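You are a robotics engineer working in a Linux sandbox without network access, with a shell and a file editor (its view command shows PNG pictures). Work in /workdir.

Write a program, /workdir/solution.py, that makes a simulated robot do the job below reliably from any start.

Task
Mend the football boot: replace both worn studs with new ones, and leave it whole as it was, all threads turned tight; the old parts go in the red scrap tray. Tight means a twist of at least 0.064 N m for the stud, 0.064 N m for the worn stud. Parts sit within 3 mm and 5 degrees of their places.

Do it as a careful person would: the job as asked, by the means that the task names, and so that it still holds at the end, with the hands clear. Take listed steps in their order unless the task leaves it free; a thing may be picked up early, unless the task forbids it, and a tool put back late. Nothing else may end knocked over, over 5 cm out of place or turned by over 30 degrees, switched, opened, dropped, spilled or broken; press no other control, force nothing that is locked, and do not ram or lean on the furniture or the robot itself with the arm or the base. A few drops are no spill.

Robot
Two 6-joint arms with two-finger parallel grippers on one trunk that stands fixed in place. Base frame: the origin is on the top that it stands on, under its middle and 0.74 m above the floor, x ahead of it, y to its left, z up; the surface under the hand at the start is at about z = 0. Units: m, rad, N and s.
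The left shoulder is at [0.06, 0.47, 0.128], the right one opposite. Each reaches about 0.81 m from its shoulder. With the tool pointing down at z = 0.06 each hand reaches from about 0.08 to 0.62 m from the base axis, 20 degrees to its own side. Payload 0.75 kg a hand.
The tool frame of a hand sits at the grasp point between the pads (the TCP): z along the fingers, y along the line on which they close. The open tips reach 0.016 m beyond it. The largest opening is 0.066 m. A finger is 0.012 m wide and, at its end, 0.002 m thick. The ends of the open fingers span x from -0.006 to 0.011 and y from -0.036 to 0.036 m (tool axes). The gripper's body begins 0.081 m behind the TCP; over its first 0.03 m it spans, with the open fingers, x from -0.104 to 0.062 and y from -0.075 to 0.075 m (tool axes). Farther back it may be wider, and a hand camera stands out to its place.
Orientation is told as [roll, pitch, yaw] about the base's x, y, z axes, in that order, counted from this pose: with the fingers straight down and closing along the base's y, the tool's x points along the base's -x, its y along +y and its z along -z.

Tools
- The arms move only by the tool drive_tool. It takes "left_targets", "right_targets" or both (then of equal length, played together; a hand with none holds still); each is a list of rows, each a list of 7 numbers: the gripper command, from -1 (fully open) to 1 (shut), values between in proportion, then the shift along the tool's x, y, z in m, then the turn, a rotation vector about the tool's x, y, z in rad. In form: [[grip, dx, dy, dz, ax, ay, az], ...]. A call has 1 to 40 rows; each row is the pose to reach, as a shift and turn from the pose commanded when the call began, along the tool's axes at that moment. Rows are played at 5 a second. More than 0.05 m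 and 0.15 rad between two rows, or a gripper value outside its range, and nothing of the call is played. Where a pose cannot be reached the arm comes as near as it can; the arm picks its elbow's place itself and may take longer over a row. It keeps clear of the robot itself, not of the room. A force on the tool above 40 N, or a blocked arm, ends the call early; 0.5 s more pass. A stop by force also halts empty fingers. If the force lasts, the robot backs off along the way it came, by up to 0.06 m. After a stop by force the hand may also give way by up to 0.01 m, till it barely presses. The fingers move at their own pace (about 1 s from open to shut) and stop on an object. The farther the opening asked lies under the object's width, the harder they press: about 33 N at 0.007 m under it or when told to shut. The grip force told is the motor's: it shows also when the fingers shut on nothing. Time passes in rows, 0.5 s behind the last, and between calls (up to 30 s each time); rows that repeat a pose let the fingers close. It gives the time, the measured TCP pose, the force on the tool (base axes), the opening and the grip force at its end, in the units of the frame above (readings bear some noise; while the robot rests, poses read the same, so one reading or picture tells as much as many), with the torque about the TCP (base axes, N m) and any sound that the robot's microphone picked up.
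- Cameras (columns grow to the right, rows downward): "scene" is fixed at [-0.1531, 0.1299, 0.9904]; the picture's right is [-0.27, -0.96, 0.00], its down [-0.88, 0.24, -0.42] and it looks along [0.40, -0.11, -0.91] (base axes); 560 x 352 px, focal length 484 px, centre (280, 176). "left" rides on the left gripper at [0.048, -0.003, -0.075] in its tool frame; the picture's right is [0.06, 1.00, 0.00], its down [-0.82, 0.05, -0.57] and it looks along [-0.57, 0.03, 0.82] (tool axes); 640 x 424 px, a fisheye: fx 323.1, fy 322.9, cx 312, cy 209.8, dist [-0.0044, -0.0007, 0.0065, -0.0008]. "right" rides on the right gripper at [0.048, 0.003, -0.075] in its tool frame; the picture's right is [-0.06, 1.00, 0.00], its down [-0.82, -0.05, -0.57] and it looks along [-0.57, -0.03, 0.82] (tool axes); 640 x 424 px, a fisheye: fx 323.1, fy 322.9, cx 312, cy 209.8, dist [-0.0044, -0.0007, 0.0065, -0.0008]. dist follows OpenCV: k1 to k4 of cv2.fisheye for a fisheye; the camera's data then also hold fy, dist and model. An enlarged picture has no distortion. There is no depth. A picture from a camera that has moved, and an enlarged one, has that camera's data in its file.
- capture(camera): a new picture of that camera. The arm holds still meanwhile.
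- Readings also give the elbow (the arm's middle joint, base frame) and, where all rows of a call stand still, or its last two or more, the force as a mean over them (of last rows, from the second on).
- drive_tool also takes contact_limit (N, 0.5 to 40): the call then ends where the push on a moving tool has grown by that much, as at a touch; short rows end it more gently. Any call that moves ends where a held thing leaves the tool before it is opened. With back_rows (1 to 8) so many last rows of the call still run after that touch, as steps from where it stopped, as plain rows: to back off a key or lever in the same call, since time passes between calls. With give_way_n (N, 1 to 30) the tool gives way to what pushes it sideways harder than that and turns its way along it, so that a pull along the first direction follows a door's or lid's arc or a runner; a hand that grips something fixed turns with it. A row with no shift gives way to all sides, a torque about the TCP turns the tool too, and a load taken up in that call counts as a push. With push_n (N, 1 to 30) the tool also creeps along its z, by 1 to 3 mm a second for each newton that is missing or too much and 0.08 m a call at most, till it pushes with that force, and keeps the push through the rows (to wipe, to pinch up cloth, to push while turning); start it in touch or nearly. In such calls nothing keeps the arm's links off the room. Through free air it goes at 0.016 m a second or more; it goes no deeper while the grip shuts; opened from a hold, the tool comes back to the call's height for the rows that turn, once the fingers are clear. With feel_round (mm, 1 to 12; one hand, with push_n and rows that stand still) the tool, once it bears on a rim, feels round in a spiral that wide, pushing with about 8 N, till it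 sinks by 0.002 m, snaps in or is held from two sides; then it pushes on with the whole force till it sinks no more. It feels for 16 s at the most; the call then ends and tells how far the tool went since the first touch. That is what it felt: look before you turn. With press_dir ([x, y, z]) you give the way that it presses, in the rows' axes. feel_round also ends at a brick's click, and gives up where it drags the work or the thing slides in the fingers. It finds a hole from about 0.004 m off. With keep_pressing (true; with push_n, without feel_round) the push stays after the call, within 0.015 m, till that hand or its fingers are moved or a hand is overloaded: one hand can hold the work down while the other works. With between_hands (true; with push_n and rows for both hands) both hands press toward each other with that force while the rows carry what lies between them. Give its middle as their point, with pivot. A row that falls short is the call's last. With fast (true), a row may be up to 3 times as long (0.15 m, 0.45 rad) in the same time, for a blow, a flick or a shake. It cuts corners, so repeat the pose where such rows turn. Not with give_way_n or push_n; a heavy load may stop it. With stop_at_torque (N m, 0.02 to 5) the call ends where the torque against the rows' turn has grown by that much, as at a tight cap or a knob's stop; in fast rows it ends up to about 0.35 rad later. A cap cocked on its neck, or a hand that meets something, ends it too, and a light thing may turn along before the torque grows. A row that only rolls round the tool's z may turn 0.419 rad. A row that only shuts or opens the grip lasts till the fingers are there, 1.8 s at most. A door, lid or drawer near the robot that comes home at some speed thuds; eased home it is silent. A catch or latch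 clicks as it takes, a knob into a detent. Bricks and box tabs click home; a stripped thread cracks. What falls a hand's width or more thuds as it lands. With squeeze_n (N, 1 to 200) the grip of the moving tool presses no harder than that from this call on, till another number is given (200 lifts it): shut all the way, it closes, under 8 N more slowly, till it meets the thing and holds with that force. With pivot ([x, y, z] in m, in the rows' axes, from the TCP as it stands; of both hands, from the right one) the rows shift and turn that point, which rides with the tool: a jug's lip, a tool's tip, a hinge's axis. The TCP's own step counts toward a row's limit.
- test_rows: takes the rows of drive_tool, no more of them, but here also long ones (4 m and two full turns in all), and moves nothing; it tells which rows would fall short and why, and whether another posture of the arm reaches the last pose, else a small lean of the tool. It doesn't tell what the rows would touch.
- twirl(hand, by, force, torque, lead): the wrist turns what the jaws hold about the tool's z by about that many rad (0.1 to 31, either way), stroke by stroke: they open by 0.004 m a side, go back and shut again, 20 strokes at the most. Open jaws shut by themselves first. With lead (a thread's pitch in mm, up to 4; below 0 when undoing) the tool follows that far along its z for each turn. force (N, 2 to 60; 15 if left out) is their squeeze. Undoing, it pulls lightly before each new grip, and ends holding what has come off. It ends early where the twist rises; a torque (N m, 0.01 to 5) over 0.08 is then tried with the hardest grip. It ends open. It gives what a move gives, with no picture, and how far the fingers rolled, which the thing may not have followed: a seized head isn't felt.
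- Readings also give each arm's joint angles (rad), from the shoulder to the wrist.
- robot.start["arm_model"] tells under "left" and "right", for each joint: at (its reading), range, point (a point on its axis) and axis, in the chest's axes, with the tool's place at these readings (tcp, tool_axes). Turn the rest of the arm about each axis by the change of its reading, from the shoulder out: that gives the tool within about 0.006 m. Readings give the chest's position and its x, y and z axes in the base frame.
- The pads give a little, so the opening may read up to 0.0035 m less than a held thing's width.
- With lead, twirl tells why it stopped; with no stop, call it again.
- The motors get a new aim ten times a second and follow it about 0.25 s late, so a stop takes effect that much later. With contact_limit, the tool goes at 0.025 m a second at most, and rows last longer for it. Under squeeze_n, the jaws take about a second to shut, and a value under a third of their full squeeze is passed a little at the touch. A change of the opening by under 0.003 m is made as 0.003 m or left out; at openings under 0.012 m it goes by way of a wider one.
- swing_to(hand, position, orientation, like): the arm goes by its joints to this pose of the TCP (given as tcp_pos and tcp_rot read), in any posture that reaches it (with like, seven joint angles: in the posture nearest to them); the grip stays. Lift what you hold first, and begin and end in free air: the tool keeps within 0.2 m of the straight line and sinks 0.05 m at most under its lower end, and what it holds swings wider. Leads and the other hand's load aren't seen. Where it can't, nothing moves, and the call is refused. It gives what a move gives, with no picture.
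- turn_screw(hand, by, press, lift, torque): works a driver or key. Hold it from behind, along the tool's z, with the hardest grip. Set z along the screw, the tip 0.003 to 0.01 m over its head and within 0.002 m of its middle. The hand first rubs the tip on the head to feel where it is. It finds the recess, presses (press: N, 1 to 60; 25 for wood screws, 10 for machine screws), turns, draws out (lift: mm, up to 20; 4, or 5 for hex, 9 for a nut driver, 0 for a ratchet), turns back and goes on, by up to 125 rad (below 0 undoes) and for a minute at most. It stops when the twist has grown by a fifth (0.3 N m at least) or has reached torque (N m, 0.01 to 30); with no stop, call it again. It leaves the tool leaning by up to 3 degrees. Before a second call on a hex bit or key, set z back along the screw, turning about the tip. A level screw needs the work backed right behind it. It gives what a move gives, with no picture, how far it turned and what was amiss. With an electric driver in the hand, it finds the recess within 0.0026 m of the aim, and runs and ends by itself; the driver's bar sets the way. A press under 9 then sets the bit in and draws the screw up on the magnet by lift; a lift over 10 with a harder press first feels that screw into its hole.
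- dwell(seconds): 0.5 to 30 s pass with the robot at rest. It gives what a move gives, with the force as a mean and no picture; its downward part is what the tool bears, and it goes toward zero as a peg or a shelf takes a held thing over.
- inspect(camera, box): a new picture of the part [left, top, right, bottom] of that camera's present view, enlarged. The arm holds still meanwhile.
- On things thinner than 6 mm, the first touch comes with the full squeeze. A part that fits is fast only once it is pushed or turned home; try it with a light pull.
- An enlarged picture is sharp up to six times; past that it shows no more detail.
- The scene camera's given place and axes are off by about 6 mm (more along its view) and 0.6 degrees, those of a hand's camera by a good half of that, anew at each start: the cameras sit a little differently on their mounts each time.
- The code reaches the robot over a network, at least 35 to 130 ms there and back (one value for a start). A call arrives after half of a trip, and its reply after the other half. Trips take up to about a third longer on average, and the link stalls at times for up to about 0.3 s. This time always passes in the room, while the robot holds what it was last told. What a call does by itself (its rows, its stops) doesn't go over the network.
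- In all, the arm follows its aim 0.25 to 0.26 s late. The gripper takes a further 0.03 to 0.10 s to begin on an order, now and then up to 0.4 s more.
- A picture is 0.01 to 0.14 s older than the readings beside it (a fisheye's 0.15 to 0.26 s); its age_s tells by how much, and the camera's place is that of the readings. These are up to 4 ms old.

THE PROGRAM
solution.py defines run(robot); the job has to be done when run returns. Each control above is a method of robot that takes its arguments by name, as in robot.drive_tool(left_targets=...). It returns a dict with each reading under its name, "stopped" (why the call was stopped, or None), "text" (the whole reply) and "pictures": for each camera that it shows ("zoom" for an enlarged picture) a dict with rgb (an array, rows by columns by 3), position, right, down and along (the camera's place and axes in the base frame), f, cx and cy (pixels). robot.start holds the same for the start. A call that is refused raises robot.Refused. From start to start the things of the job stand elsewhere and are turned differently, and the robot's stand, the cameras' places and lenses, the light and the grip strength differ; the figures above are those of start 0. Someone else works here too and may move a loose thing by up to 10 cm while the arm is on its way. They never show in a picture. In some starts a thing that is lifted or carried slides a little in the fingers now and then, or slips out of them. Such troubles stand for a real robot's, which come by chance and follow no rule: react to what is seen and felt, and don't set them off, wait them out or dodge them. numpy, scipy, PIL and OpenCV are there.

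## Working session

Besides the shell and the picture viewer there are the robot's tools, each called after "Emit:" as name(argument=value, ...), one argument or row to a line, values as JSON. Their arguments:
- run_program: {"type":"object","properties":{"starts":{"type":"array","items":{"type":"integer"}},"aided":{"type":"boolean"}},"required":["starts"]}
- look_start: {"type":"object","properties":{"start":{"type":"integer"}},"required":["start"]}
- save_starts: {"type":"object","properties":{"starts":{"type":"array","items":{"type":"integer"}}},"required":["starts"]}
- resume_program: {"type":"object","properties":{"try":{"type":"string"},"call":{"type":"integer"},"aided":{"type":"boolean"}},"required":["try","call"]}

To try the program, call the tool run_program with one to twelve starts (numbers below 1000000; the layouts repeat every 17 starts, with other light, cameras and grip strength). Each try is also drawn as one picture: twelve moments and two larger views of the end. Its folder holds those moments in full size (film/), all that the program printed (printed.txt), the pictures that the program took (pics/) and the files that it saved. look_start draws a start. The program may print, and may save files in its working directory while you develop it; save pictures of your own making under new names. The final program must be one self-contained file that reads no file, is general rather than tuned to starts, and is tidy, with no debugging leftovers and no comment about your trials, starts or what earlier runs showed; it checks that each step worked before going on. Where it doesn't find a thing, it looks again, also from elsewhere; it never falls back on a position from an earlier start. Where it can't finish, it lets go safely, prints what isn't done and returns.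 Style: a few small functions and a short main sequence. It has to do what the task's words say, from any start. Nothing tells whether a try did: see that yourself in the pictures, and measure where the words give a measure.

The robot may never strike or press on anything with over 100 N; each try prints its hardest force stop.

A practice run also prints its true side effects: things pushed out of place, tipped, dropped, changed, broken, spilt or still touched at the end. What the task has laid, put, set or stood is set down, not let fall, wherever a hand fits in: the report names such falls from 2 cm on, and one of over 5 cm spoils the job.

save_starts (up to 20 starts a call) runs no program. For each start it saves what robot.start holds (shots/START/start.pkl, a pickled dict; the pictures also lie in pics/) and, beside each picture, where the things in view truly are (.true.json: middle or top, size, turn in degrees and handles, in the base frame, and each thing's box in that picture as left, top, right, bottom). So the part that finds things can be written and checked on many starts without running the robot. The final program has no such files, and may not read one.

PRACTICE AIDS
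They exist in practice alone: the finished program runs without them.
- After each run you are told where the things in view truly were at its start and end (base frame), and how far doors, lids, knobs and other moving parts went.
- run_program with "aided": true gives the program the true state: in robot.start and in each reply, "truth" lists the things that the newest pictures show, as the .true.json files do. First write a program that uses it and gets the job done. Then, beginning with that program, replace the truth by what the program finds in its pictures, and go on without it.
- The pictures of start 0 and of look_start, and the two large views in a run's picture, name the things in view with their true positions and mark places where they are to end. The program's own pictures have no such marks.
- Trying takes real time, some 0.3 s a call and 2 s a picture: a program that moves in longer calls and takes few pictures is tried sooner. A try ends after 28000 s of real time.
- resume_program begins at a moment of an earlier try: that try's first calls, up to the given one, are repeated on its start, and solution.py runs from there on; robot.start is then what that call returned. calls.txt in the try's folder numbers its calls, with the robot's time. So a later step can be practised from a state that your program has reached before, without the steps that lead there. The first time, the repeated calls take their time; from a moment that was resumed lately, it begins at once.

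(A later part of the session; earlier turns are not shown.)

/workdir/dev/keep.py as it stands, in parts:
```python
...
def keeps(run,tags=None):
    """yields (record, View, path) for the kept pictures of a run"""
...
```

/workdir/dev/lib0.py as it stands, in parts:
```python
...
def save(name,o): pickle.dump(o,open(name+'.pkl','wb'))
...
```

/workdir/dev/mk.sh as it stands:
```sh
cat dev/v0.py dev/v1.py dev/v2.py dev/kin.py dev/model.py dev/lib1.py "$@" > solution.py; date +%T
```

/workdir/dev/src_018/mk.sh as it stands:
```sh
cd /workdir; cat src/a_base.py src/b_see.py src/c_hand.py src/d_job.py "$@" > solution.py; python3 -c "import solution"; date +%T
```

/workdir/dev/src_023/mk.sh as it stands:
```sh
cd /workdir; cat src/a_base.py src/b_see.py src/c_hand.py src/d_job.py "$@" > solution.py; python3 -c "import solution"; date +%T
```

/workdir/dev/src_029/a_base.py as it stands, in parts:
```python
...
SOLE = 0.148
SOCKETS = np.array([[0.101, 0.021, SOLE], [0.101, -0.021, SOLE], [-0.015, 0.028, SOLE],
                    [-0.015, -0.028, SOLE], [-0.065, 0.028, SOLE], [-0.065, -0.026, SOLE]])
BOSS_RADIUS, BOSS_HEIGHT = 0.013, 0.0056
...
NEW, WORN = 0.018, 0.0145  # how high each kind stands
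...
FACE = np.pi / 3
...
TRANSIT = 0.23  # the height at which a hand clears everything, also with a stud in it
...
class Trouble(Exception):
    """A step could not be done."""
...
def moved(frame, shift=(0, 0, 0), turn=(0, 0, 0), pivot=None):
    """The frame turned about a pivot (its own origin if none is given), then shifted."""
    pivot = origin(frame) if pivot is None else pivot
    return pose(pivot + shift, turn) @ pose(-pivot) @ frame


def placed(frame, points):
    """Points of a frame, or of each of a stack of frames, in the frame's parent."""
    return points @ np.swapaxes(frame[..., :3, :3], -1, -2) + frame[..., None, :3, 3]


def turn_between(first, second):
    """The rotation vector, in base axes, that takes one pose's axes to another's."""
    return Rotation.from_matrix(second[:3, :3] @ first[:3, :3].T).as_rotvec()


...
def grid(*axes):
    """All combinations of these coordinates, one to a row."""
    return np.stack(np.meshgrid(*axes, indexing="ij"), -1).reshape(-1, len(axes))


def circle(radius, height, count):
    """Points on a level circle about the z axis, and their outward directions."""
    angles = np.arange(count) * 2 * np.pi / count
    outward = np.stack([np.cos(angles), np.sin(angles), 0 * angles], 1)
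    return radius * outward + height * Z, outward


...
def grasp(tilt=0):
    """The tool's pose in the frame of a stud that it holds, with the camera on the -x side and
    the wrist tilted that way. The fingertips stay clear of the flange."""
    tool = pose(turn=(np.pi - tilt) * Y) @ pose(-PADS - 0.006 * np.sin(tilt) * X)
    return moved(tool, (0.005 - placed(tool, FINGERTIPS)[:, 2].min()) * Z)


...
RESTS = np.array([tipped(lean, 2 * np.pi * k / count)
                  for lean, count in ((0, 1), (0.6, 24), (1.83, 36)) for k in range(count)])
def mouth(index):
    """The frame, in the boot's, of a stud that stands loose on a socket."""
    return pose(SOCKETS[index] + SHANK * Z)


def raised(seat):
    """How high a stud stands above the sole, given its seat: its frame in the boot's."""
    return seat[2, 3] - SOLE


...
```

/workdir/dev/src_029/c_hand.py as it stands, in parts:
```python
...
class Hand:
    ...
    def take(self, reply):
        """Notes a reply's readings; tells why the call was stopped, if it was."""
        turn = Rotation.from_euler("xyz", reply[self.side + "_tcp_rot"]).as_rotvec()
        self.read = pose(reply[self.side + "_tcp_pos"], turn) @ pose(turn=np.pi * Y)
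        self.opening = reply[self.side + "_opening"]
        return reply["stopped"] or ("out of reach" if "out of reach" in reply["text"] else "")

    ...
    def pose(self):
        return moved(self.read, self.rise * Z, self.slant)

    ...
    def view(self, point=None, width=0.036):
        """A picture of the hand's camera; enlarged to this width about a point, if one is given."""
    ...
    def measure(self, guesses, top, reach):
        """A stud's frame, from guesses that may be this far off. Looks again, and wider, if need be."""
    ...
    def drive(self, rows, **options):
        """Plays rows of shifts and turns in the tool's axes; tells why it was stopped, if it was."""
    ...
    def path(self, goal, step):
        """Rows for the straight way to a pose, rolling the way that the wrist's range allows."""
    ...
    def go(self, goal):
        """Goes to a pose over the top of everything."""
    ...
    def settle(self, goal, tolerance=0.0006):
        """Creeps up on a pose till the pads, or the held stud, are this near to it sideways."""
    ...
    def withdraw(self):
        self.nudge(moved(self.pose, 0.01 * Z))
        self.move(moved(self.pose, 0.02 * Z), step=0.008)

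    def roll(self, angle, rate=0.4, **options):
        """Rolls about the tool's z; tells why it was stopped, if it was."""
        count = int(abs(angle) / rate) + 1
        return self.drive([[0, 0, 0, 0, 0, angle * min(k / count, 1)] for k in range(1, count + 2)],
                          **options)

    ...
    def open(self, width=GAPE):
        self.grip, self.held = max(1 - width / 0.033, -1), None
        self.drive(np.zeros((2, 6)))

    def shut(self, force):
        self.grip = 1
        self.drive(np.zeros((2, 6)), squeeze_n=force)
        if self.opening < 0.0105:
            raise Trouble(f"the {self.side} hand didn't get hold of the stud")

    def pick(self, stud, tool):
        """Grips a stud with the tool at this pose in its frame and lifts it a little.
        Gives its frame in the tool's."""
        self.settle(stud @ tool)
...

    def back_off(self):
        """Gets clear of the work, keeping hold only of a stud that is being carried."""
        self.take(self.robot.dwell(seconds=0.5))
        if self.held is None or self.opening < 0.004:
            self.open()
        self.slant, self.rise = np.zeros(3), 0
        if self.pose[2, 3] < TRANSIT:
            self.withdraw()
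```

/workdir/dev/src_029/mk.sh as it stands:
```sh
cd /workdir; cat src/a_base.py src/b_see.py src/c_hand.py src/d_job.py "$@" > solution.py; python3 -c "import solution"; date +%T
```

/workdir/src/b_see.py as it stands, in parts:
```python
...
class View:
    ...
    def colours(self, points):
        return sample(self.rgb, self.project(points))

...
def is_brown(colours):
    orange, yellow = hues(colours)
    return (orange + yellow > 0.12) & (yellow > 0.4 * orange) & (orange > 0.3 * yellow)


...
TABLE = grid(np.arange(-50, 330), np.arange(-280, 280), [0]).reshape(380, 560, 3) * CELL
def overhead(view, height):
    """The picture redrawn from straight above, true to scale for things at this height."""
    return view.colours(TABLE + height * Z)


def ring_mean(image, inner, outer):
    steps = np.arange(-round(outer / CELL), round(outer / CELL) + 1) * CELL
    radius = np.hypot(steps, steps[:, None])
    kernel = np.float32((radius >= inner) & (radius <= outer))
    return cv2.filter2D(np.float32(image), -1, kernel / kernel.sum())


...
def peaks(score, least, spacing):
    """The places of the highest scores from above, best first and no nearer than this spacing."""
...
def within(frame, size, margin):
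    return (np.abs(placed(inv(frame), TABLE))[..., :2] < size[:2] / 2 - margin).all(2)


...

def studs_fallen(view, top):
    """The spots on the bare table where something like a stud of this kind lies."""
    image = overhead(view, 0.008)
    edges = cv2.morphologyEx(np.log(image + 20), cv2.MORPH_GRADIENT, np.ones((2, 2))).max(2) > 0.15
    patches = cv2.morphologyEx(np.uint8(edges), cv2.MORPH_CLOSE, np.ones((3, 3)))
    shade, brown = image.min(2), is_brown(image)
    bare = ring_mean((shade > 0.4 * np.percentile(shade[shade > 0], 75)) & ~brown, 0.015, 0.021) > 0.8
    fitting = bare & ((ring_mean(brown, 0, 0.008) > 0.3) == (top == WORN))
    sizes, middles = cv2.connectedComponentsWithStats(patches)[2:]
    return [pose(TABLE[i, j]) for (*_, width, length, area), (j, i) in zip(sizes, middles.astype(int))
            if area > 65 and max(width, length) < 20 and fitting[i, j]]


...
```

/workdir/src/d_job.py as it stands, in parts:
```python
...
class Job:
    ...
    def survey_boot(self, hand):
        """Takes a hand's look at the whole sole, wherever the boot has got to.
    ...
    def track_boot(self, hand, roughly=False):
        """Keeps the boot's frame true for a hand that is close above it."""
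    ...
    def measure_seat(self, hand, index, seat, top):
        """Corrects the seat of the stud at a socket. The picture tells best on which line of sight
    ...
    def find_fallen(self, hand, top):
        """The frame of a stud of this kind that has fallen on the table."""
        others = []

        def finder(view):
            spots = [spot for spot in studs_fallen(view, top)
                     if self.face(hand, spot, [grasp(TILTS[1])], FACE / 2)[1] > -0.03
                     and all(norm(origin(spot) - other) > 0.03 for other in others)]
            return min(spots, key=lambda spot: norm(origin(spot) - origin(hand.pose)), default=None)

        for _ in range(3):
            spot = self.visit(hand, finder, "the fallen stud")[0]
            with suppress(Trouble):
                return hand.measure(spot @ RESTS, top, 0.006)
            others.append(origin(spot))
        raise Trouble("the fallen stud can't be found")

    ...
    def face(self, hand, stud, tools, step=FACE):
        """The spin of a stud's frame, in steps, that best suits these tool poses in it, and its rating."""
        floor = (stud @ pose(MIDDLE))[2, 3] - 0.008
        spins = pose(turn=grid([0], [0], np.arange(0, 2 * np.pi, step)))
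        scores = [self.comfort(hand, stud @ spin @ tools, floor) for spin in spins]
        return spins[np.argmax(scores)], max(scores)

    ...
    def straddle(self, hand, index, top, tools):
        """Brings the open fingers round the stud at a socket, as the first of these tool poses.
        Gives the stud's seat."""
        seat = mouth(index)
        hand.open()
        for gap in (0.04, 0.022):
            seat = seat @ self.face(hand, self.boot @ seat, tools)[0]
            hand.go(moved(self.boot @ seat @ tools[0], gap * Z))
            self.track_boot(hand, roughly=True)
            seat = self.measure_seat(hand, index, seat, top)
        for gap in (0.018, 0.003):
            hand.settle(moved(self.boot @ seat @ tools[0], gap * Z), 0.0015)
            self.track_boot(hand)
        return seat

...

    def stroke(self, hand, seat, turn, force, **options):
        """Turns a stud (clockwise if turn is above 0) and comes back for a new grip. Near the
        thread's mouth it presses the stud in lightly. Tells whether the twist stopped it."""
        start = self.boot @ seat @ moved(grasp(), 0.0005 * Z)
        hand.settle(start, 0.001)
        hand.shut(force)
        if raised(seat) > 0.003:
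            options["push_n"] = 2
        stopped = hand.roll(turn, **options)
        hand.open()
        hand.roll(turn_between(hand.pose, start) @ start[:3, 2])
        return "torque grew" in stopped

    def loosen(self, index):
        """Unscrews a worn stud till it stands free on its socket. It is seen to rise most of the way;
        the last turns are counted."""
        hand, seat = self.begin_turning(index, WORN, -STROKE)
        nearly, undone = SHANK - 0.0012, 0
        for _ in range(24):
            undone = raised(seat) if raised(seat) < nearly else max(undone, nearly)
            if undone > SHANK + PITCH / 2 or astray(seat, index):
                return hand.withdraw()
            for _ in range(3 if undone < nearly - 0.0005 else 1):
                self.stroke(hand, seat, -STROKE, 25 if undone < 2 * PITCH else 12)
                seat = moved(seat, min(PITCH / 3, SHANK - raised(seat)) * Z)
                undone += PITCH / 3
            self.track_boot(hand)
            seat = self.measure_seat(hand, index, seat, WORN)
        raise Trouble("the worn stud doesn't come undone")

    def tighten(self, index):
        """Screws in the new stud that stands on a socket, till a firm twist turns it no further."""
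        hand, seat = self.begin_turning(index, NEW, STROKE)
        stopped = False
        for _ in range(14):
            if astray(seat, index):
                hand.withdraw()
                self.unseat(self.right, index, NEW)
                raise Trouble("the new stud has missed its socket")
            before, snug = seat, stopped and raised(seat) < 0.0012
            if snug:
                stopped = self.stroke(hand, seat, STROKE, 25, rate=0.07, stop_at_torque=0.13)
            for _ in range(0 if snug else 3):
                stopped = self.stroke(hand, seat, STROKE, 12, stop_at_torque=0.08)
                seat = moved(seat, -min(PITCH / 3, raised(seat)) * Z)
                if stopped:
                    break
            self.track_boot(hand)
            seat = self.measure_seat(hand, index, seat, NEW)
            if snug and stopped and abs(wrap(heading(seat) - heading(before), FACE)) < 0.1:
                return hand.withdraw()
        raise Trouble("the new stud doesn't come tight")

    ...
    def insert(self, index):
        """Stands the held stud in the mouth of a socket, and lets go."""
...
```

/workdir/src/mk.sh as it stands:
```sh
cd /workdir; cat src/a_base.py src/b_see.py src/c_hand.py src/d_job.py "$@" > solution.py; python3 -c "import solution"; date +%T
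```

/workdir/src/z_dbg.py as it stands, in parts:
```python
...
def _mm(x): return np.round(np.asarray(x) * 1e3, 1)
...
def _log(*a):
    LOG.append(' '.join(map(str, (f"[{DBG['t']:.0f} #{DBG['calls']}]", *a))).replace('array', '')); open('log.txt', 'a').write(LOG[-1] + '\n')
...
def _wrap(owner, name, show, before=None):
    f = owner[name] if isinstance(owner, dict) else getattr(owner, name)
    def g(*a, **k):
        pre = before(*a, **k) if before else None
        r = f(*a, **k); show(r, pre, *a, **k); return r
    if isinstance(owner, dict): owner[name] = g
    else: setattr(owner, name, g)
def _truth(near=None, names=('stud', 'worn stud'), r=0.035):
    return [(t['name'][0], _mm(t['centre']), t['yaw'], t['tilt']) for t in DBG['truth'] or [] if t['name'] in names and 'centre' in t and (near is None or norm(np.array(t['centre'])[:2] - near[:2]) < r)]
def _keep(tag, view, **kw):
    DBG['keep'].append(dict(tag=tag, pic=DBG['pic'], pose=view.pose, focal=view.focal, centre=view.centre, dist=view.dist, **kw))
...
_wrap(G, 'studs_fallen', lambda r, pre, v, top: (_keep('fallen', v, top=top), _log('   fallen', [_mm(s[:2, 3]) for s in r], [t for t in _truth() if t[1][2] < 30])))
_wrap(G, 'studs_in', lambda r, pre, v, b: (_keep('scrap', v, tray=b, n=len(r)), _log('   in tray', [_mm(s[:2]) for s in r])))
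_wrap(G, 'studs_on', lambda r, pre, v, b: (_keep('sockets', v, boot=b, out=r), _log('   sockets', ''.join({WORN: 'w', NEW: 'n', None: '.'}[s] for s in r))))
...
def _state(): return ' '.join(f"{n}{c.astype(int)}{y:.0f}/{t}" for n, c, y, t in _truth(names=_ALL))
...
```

```bash
cd /workdir && python - <<'E'
p='src/c_hand.py'; s=open(p).read()
old='''        self.drive(np.zeros((2, 6)), squeeze_n=force)
        if self.opening < 0.0105:
            raise Trouble(f"the {self.side} hand didn't get hold of the stud")
'''
new='''        self.drive(np.zeros((2, 6)), squeeze_n=force)
        self.check_grip()

    def check_grip(self):
        if self.opening < 0.0105:
            raise Trouble(f"the {self.side} hand has no hold on the stud")
'''
assert old in s; s=s.replace(old,new)
old=s[s.index('    def back_off(self):'):]
new='''    def back_off(self):
        """Gets clear of the work, keeping hold only of a stud that is being carried.
        Fingers that have shut on nothing may be beside a stud, so they rise before they open."""
        self.take(self.robot.dwell(seconds=0.5))
        empty = self.opening < 0.004
        if self.held is None and not empty:
            self.open()
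        self.slant, self.rise = np.zeros(3), 0
        if self.pose[2, 3] < TRANSIT:
            self.withdraw()
        if empty:
            self.open()


'''
s=s.replace(old,new); open(p,'w').write(s)

p='src/d_job.py'; s=open(p).read()
old=s[s.index('    def stroke(self'):s.index('    def loosen(self')]
new='''    def stroke(self, hand, seat, turn, force, **options):
        """Turns a stud by its hexagon (clockwise if turn is above 0) and comes back for a new grip.
        Near the thread's mouth it presses the stud in lightly. Tells whether the twist stopped it."""
        start = self.boot @ seat @ moved(grasp(), 0.001 * Z)
        if raised(seat) > 0.003:
            options["push_n"] = 2
        hand.settle(start, 0.001)
        hand.shut(force)
        on_flange = hand.opening > 0.016
        stopped = not on_flange and "torque grew" in hand.roll(turn, **options)
        hand.check_grip()
        hand.open()
        hand.roll(turn_between(hand.pose, start) @ start[:3, 2])
        self.track_boot(hand)
        return stopped

'''
s=s.replace(old,new)
old='''            self.track_boot(hand)
            seat = self.measure_seat(hand, index, seat, WORN)'''
assert old in s; s=s.replace(old,'''            seat = self.measure_seat(hand, index, seat, WORN)''')
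old='''            self.track_boot(hand)
            seat = self.measure_seat(hand, index, seat, NEW)'''
assert old in s; s=s.replace(old,'''            seat = self.measure_seat(hand, index, seat, NEW)''')
open(p,'w').write(s)
E
tail -5 src/c_hand.py | cat -A | tail -4; head -3 src/d_job.py; cat dev/x5.py; grep -n "TROUBLE" runs/023_start14/log.txt | cut -c1-420 | tail -2
```

```text
        if empty:$
            self.open()$
$
$
# ---------------------------------------------------------------- the job

class Job:
def _drop(job, h, spot):
    h.go(pose([spot[0] - 0.05, spot[1], 0.1], np.pi * Y))
    step = 0.03 * X @ h.read[:3, :3]
    h.grip, h.held = 0.2, None
    h.take(job.robot.drive_tool(**{h.side + '_targets': [[1 if i < 2 else 0.2, *map(float, step * i), 0, 0, 0] for i in (1, 2, 3)]}))
    h.open(); h.withdraw()
def _run(robot):
    job = Job(robot); h = job.right
    job.attempt('prepare', job.prepare)
    block = job.search(find_block, 'block')
    spots = [s for s in ((0.39, -0.33), (0.25, -0.38), (0.33, -0.43), (0.42, -0.22), (0.24, -0.22), (0.36, -0.15)) if norm(origin(block)[:2] - s) > 0.1 and norm(origin(job.boot)[:2] - s) > 0.19]
    for k in range(4):
        job.attempt('fetch', job.fetch, 1)
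        if h.held is None: break
        job.survey_boot(h); h.measure_held(); print('fetched', k, _fr(h.held))
        if k < 3: _drop(job, h, spots[k % len(spots)])
    job.park()
389:[1538 #1045] ?? TROUBLE ('not every socket holds a good stud',) f[263  33  74]-140/0 s[171 -15 154]-127/0 s[198 -48 154]-140/0 s[256  64 154]-140/0 s[311  81 150]-21/104 s[296  94 154]-140/0 s[331  52 154]-140/0 w[150 235  13]-11/33 w[160 268  13]-139/34 s[ 182 -194   15]-106/0 r[153 250  13]-106/0
392:[1545 #1052] ?? TROUBLE ('not every socket holds a good stud',) f[263  33  74]-140/0 s[171 -15 154]-127/0 s[198 -48 154]-140/0 s[256  64 154]-140/0 s[311  81 150]-21/104 s[296  94 154]-140/0 s[331  52 154]-140/0 w[150 235  13]-11/33 w[160 268  13]-139/34 s[ 182 -194   15]-106/0 r[153 250  13]-106/0
```

```bash
cd /workdir && cat dev/keep.py && cat > dev/s0.py <<'E'
import sys; sys.path.insert(0,'dev'); sys.path.insert(0,'.')
from keep import *
import cv2
L=list(keeps('runs/023_start14',('sockets',)))
print(len(L)); r,v,p=L[-1]; print(p)
im=cv2.imread(p); cv2.imwrite('dev/o.png',cv2.resize(im,None,fx=1.6,fy=1.6))
E
sh src/mk.sh && python dev/s0.py
```

```text
import sys,pickle,json,glob,re
from PIL import Image
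exec(''.join(open('/workdir/src/'+f).read() for f in sorted(__import__('os').listdir('/workdir/src')) if re.match('[a-y]_.*py',f)))
np.set_printoptions(precision=1,suppress=True,linewidth=170)
def keeps(run,tags=None):
    """yields (record, View, path) for the kept pictures of a run"""
    import os
    d=f'/workdir/runs/{run}'; ks=pickle.load(open(d+'/keep.pkl','rb'))
    pics=sorted(p for p in glob.glob(d+'/pics/*.png') if not os.path.basename(p).startswith('000'))
    pics.sort(key=lambda p:int(os.path.basename(p).split('_')[0]))
    calls=[l.split() for l in open(d+'/calls.txt')]
    shots=[int(c[0]) for c in calls if c[3] in('capture','inspect')]
    assert len(shots)==len(pics),(len(shots),len(pics))
    for k in ks:
        if tags and k['tag'] not in tags: continue
        if k['pic'] not in shots: continue
        p=pics[shots.index(k['pic'])]
        v=View.__new__(View); v.rgb=np.float32(Image.open(p).convert('RGB')); v.pose,v.focal,v.centre,v.dist=k['pose'],k['focal'],k['centre'],k['dist']
        yield k,v,p
20:41:37Traceback (most recent call last):
  File "/workdir/dev/s0.py", line 4, in <module>
    L=list(keeps('runs/023_start14',('sockets',)))
  File "/workdir/dev/keep.py", line 8, in keeps
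    d=f'/workdir/runs/{run}'; ks=pickle.load(open(d+'/keep.pkl','rb'))
                                             ~~~~^^^^^^^^^^^^^^^^^^^^
FileNotFoundError: [Errno 2] No such file or directory: '/workdir/runs/runs/023_start14/keep.pkl'
```

```bash
cd /workdir && sed -i "s#runs/023_start14#023_start14#" dev/s0.py && python dev/s0.py
```

```text
22
/workdir/runs/023_start14/pics/1114_right.png
```

View /workdir/dev/o.png

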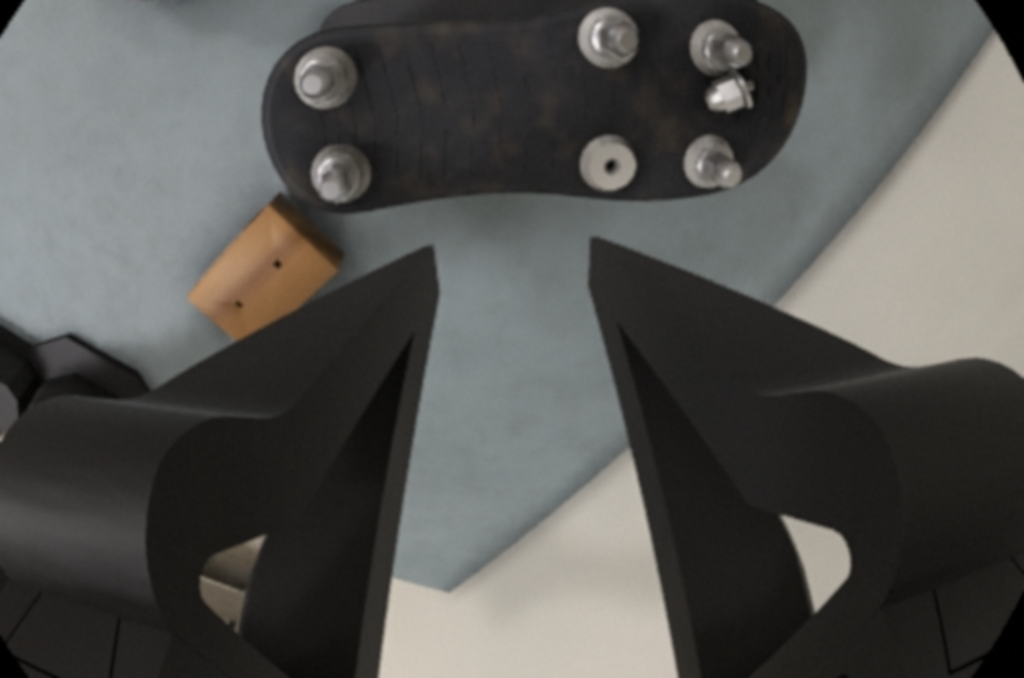

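```bash
cd /workdir && cat > dev/s1.py <<'E'
import sys; sys.path.insert(0,'dev')
from keep import *
def score_of(view, boot):
    image = overhead(view, SOLE)
    local = placed(inv(boot), TABLE)[..., :2]
    clear = norm(local[..., None, :] - SOCKETS[:, :2], axis=-1).min(-1) > 0.017
    sole = clear & within(boot @ pose(0.015 * X), np.array([0.22, 0.06]), 0)
    light = (image.max(2) > 1.7 * np.median(image.max(2)[sole])) & clear
    return (ring_mean(light, 0, 0.007) - 2 * ring_mean(light, 0.014, 0.018)) * sole, light, image
if __name__ == '__main__':
    out=[]
    for run in sorted(glob.glob('runs/023_*')+glob.glob('runs/029_*')):
        run=run.split('/')[1]; row=[]
        for r,v,p in keeps(run,('sockets',)):
            s,light,image=score_of(v,r['boot']); row.append(s.max())
        print(run, np.round(row,2).tolist()[:30])
E
python dev/s1.py | cut -c1-200
```

```text
023_start11 [0.2199999988079071, 0.0, 0.1599999964237213, 0.0, 0.029999999329447746, 0.07999999821186066, 0.0, 0.2199999988079071, 0.05000000074505806, 0.0, 0.05000000074505806, 0.05000000074505806, 0
023_start13 [0.029999999329447746, 0.0, 0.4300000071525574, 0.0, 0.10999999940395355, 0.0, 0.029999999329447746, 0.10999999940395355, 0.0, 0.0, 0.029999999329447746, 0.0, 0.10000000149011612, 0.029999
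023_start14 [0.0, 0.0, 0.5199999809265137, 0.25, 0.05000000074505806, 0.0, 0.0, 0.0, 0.0, 0.0, 0.07999999821186066, 0.0, 0.0, 0.7900000214576721, 0.7599999904632568, 0.7699999809265137, 0.730000019073
023_start15 [0.46000000834465027, 0.0, 0.23999999463558197, 0.03999999910593033, 0.10999999940395355, 0.0, 0.05999999865889549, 0.30000001192092896, 0.0, 0.029999999329447746, 0.05000000074505806, 0.0
023_start16 [0.5099999904632568, 0.07999999821186066, 0.8500000238418579, 0.0, 0.30000001192092896, 0.2199999988079071, 0.1899999976158142, 0.05000000074505806, 0.029999999329447746, 0.029999999329447
023_start19 [0.6800000071525574, 0.07999999821186066, 0.27000001072883606, 0.07999999821186066, 0.0, 0.0, 0.0, 0.1899999976158142, 0.05000000074505806, 0.05000000074505806, 0.0, 0.0, 0.300000011920928
023_start24 [0.27000001072883606, 0.029999999329447746, 0.1599999964237213, 0.029999999329447746, 0.05000000074505806, 0.0, 0.0, 0.07999999821186066, 0.0, 0.0, 0.029999999329447746, 0.0, 0.02999999932
023_start27 [0.6899999976158142, 0.0, 0.10999999940395355, 0.009999999776482582, 0.1599999964237213, 0.0, 0.8999999761581421, 0.1899999976158142, 0.0, 0.0, 0.2800000011920929, 0.0, 0.0, 0.209999993443
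023_start3 [0.4699999988079071, 0.0, 0.550000011920929, 0.0, 0.0, 0.05000000074505806, 0.05000000074505806, 0.0, 0.0, 0.0, 0.029999999329447746, 0.029999999329447746, 0.0, 0.20999999344348907]
023_start6 [0.1899999976158142, 0.0, 0.0, 0.0, 0.029999999329447746, 0.029999999329447746, 0.0, 0.1899999976158142, 0.0, 0.14000000059604645, 0.029999999329447746, 0.0, 0.0, 0.10999999940395355]
023_start8 [0.0, 0.0, 0.0, 0.23999999463558197, 0.9100000262260437, 0.0, 0.0, 0.0, 0.0, 0.0, 0.23999999463558197, 0.0, 0.0, 0.07999999821186066]
023_start9 [0.14000000059604645, 0.0, 0.5199999809265137, 0.0, 0.1599999964237213, 0.4699999988079071, 0.14000000059604645, 0.47999998927116394, 0.0, 0.07999999821186066, 0.0, 0.1899999976158142, 0.15
029_start14 [0.029999999329447746, 0.0, 0.49000000953674316, 0.23999999463558197, 0.05000000074505806, 0.0, 0.0, 0.0, 0.0, 0.0, 0.10999999940395355, 0.0, 0.0, 0.14000000059604645]
029_start16 [0.5299999713897705, 0.029999999329447746, 0.8199999928474426, 0.550000011920929, 0.7400000095367432, 0.5699999928474426, 0.7799999713897705, 0.27000001072883606, 0.10999999940395355, 0.05
029_start17 [0.029999999329447746, 0.05000000074505806, 0.5699999928474426, 0.029999999329447746, 0.10999999940395355, 0.1599999964237213, 0.1599999964237213, 0.10999999940395355, 0.07999999821186066,
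029_start18 [0.1899999976158142, 0.0, 0.0, 0.0, 0.0, 0.0, 0.0, 0.0, 0.0, 0.0, 0.0, 0.0, 0.0, 0.029999999329447746]
029_start20 [0.3799999952316284, 0.0, 0.49000000953674316, 0.0, 0.029999999329447746, 0.10999999940395355, 0.1899999976158142, 0.0, 0.0, 0.0, 0.07999999821186066, 0.10999999940395355, 0.0, 0.25]
029_start21 [0.699999988079071, 0.0, 0.1899999976158142, 0.0, 0.14000000059604645, 0.0, 0.0, 0.1599999964237213, 0.0, 0.0, 0.0, 0.0, 0.0, 0.0]
029_start22 [0.33000001311302185, 0.0, 0.30000001192092896, 0.0, 0.10999999940395355, 0.0, 0.07999999821186066, 0.0, 0.0, 0.029999999329447746, 0.05000000074505806, 0.009999999776482582, 0.07999999821
029_start29 [0.30000001192092896, 0.05000000074505806, 0.05000000074505806, 0.07999999821186066, 0.14000000059604645, 0.0, 0.029999999329447746, 0.05000000074505806, 0.07999999821186066, 0.07999999821
029_start31 [0.15000000596046448, 0.0, 0.47999998927116394, 0.12999999523162842, 0.0, 0.0, 0.0, 0.0, 0.0, 0.0, 0.0, 0.0, 0.0, 0.029999999329447746]
029_start33 [0.5699999928474426, 0.05000000074505806, 0.7300000190734863, 0.05000000074505806, 0.1899999976158142, 0.07999999821186066, 0.10999999940395355, 0.05000000074505806, 0.10999999940395355, 0
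029_start36 [0.6499999761581421, 0.029999999329447746, 0.3199999928474426, 0.05000000074505806, 0.05000000074505806, 0.029999999329447746, 0.029999999329447746, 0.10000000149011612, 0.0500000007450580
029_start9 [0.07999999821186066, 0.0, 0.5199999809265137, 0.0, 0.1899999976158142, 0.0, 0.1899999976158142, 0.05000000074505806, 0.0, 0.0, 0.0, 0.0, 0.0, 0.0]
```

```bash
cd /workdir && cat > dev/s2.py <<'E'
import sys; sys.path.insert(0,'dev')
from s1 import *
tiles=[]
for run,i in (('023_start14',13),('023_start16',2),('023_start27',6),('023_start8',4),('029_start21',0),('029_start16',4),('023_start9',2),('029_start36',0)):
    r,v,p=list(keeps(run,('sockets',)))[i]
    pts=placed(r['boot'],grid(np.arange(-0.06,0.06,0.0005),np.arange(-0.13,0.16,0.0005),[SOLE])[:,[1,0,2]]).reshape(240,580,3)
    im=np.uint8(np.clip(v.colours(pts)*1.5,0,255)).copy()
    s,_,_=score_of(v,r['boot']); b=placed(inv(r['boot']),TABLE.reshape(-1,3)[s.argmax()][None])[0]
    cv2.circle(im,(int((b[0]+0.13)/0.0005),int((b[1]+0.06)/0.0005)),14,(255,0,0),1)
    for c in SOCKETS: cv2.circle(im,(int((c[0]+0.13)/0.0005),int((c[1]+0.06)/0.0005)),34,(0,255,0),1)
    tiles.append(im)
Image.fromarray(np.vstack([np.hstack(tiles[k:k+2]) for k in range(0,8,2)])).save('dev/o.png')
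E
python dev/s2.py
```

```text
Traceback (most recent call last):
  File "/workdir/dev/s2.py", line 6, in <module>
    pts=placed(r['boot'],grid(np.arange(-0.06,0.06,0.0005),np.arange(-0.13,0.16,0.0005),[SOLE])[:,[1,0,2]]).reshape(240,580,3)
ValueError: cannot reshape array of size 418320 into shape (240,580,3)
```

View /workdir/dev/o.png

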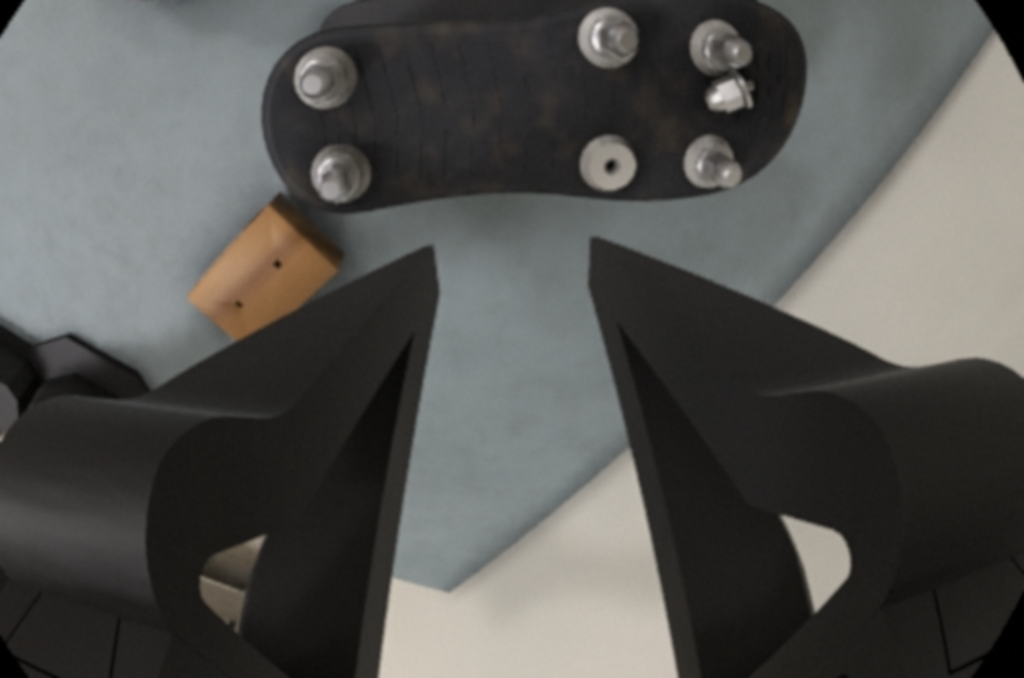

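```bash
cd /workdir && sed -i 's/np.arange(-0.06,0.06,0.0005),np.arange(-0.13,0.16,0.0005)/np.arange(240)*0.0005-0.06,np.arange(580)*0.0005-0.13/' dev/s2.py && python dev/s2.py
```

```text
(no output)
```

View /workdir/dev/o.png

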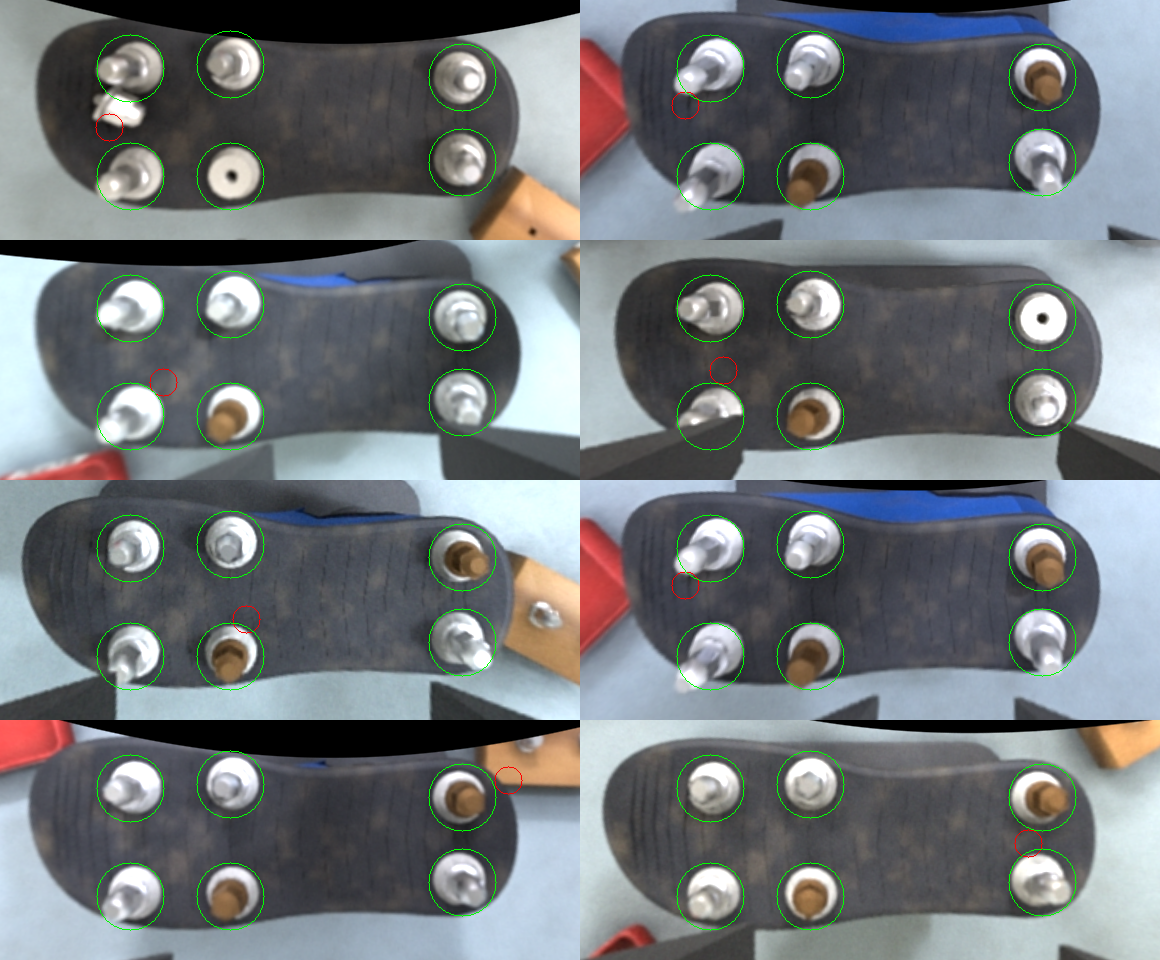

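```bash
cd /workdir && cat > dev/s1.py <<'E'
import sys; sys.path.insert(0,'dev')
from keep import *
B = pose([0.25, 0, 0])
def lev(r, v): v.pose = B @ inv(r['boot']) @ v.pose; return v
def score_of(view, boot):
    shade = overhead(view, SOLE).max(2)
    clear = norm(TABLE[..., None, :2] - placed(boot, SOCKETS)[:, :2], axis=-1).min(-1) > 0.016
    sole = clear & within(boot @ pose(0.01 * X), np.array([0.21, 0.06]), 0)
    light = clear & (shade > 1.5 * np.median(shade[sole]))
    return (ring_mean(light, 0, 0.007) - 2 * ring_mean(light, 0.014, 0.018)) * sole
if __name__ == '__main__':
    for run in sorted(glob.glob('runs/023_*')+glob.glob('runs/029_*')):
        run=run.split('/')[1]
        row=[int(100*score_of(lev(r,v),B).max()) for r,v,p in keeps(run,('sockets',))]
        print(run, *row)
E
python dev/s1.py | cut -c1-200
```

```text
023_start11 0 8 16 8 37 35 29 8 24 2 40 48 32 40
023_start13 2 2 8 2 8 8 8 2 5 0 5 13 5 5
023_start14 0 8 10 5 8 8 8 5 8 8 8 2 2 99 98 99 98 99 98 98 98 99
023_start15 5 0 5 3 8 5 8 0 2 2 4 5 0 8
023_start16 6 2 29 2 27 29 27 2 0 0 29 21 24 4 29
023_start19 18 21 46 18 45 51 52 18 32 13 46 59 45 18 51
023_start24 2 8 16 5 14 13 13 6 6 6 14 13 4 14
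023_start27 8 8 13 8 13 13 13 8 8 8 13 10 8 13
023_start3 5 5 10 8 8 8 8 10 8 5 8 8 5 8
023_start6 2 5 16 5 18 21 16 5 5 5 35 18 0 18
023_start8 2 5 5 2 8 2 0 5 5 8 13 5 0 10
023_start9 2 0 8 2 0 10 0 10 2 8 8 13 2 10 2 18 8 5 8
029_start14 0 5 8 5 5 8 8 5 2 5 5 2 2 5
029_start16 6 6 29 2 29 4 29 27 21 2 2 2 32 24 2 32
029_start17 4 2 63 4 64 63 63 2 2 6 66 70 65 66
029_start18 0 0 13 0 10 10 10 0 0 0 10 8 0 13
029_start20 10 8 8 10 8 11 9 10 10 10 10 8 10 8
029_start21 0 5 8 5 2 0 0 2 2 0 2 0 0 0
029_start22 10 8 4 5 12 8 21 5 2 2 4 16 8 25
029_start29 8 8 6 8 8 8 10 8 6 8 8 8 8 8
029_start31 5 8 8 8 0 2 2 8 8 5 2 2 2 2
029_start33 0 2 24 4 27 21 21 2 2 4 24 21 4 27
029_start36 4 4 29 2 32 43 27 4 2 4 21 45 1 27
029_start9 2 0 10 2 13 8 8 0 10 0 10 13 8 8
```

```bash
cd /workdir && cat > dev/s1.py <<'E'
import sys; sys.path.insert(0,'dev')
from keep import *
B = pose([0.25, 0, 0])
def lev(r, v): v.pose = B @ inv(r['boot']) @ v.pose; return v
def score_of(view, boot, top):
    image = overhead(view, SOLE)
    clear = norm(TABLE[..., None, :2] - placed(boot, SOCKETS)[:, :2], axis=-1).min(-1) > 0.015
    sole = clear & within(boot @ pose(0.01 * X), np.array([0.21, 0.06]), 0)
    metal = is_brown(image) if top == WORN else image.min(2) > 2 * np.median(image[sole])
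    return (ring_mean(metal & clear, 0, 0.007) - 2 * ring_mean(metal & clear, 0.014, 0.018)) * sole
if __name__ == '__main__':
    for run in sorted(glob.glob('runs/023_*')+glob.glob('runs/029_*')):
        run=run.split('/')[1]
        L=[lev(r,v) for r,v,p in keeps(run,('sockets',))]
        print(run, *[sorted(int(100*score_of(v,B,top).max()) for v in L)[::-1][:10 if run=='023_start14' else 3] for top in (NEW,WORN)])
E
python dev/s1.py | cut -c1-200
```

```text
023_start11 [10, 10, 10] [13, 0, 0]
023_start13 [13, 10, 8] [8, 0, 0]
023_start14 [99, 99, 99, 99, 97, 97, 97, 97, 97, 16] [0, 0, 0, 0, 0, 0, 0, 0, 0, 0]
023_start15 [10, 10, 10] [0, 0, 0]
023_start16 [40, 37, 37] [29, 0, 0]
023_start19 [10, 10, 10] [2, 0, 0]
023_start24 [18, 18, 18] [0, 0, 0]
023_start27 [18, 18, 18] [0, 0, 0]
023_start3 [18, 16, 16] [0, 0, 0]
023_start6 [13, 10, 8] [5, 0, 0]
023_start8 [18, 18, 16] [0, 0, 0]
023_start9 [16, 13, 13] [13, 10, 10]
029_start14 [16, 13, 13] [0, 0, 0]
029_start16 [40, 37, 37] [5, 0, 0]
029_start17 [13, 10, 8] [0, 0, 0]
029_start18 [18, 18, 18] [0, 0, 0]
029_start20 [18, 16, 16] [0, 0, 0]
029_start21 [13, 10, 10] [2, 0, 0]
029_start22 [16, 10, 10] [0, 0, 0]
029_start29 [13, 13, 13] [0, 0, 0]
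029_start31 [16, 13, 10] [0, 0, 0]
029_start33 [32, 27, 27] [32, 0, 0]
029_start36 [13, 10, 10] [5, 0, 0]
029_start9 [13, 13, 13] [10, 0, 0]
```

```bash
cd /workdir && python - <<'E'
p='src/b_see.py'; s=open(p).read()
old='def studs_fallen(view, top):'
new='''def studs_adrift(view, boot, top):
    """The spots on the sole, between the bosses, where something like a stud of this kind lies."""
    image = overhead(view, SOLE)
    clear = norm(TABLE[..., None, :2] - placed(boot, SOCKETS)[:, :2], axis=-1).min(-1) > 0.015
    sole = clear & within(boot @ pose(0.01 * X), np.array([0.21, 0.06]), 0)
    metal = clear & (is_brown(image) if top == WORN else image.min(2) > 2 * np.median(image[sole]))
    score = sole * (ring_mean(metal, 0, 0.007) - 2 * ring_mean(metal, 0.014, 0.018))
    return [pose(place + (SOLE - BOSS_HEIGHT) * Z) for place in peaks(score, 0.6, 0.02)]


def studs_fallen(view, top):'''
s=s.replace(old,new); open(p,'w').write(s)
p='src/d_job.py'; s=open(p).read()
old='''        """The frame of a stud of this kind that has fallen on the table."""
        others = []
'''
new='''        """The frame of a stud of this kind that has fallen on the sole or on the table."""
        self.survey_boot(hand)
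        for spot in studs_adrift(hand.view(), self.boot, top):
            with suppress(Trouble):
                return hand.measure(spot @ RESTS, top, 0.006)
        others = []
'''
assert old in s; s=s.replace(old,new); open(p,'w').write(s)
p='src/z_dbg.py'; s=open(p).read()
old="_wrap(G, 'studs_in',"
new="_wrap(G, 'studs_adrift', lambda r, pre, v, b, top: (_keep('adrift', v, boot=b, top=top), _log('   adrift', [_mm(s[:2, 3]) for s in r], [t for t in _truth() if t[3] > 3 and t[1][2] > 100])))\n_wrap(G, 'studs_in',"
s=s.replace(old,new); open(p,'w').write(s)
E
cat > dev/x8.py <<'E'
_rng = np.random.default_rng()
_done = set()
def _drop_on_sole(job, h, index):
    job.survey_boot(h)
    seat = mouth(index) @ job.face(h, job.boot @ mouth(index), [inv(h.held)], FACE / 2)[0]
    inward = -np.sign(SOCKETS[index][1]) * job.boot[:3, 1]
    shift = _rng.uniform(0.008, 0.03) * Z + _rng.uniform(0.002, 0.016) * inward + _rng.uniform(-0.01, 0.01) * job.boot[:3, 0]
    goal = moved(job.boot @ seat @ inv(h.held), shift)
    h.go(moved(goal, 0.02 * Z)); job.track_boot(h, roughly=True)
    h.settle(moved(job.boot @ seat @ inv(h.held), shift), 0.002)
    h.open(); h.withdraw(); job.survey_boot(h)
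    _log('@@ dropped from', _mm(shift), _state())
    raise Trouble('forced drop')
_discard, _insert = Job.discard, Job.insert
def discard(job):
    if 'w' not in _done:
        _done.add('w'); _drop_on_sole(job, job.left, job.worn[0])
    return _discard(job)
def insert(job, index):
    if 'n' not in _done and index == job.worn[1]:
        _done.add('n'); _drop_on_sole(job, job.right, index)
    return _insert(job, index)
Job.discard, Job.insert = discard, insert
E
sh src/mk.sh src/z_dbg.py dev/x8.py
```

```text
20:47:08
```

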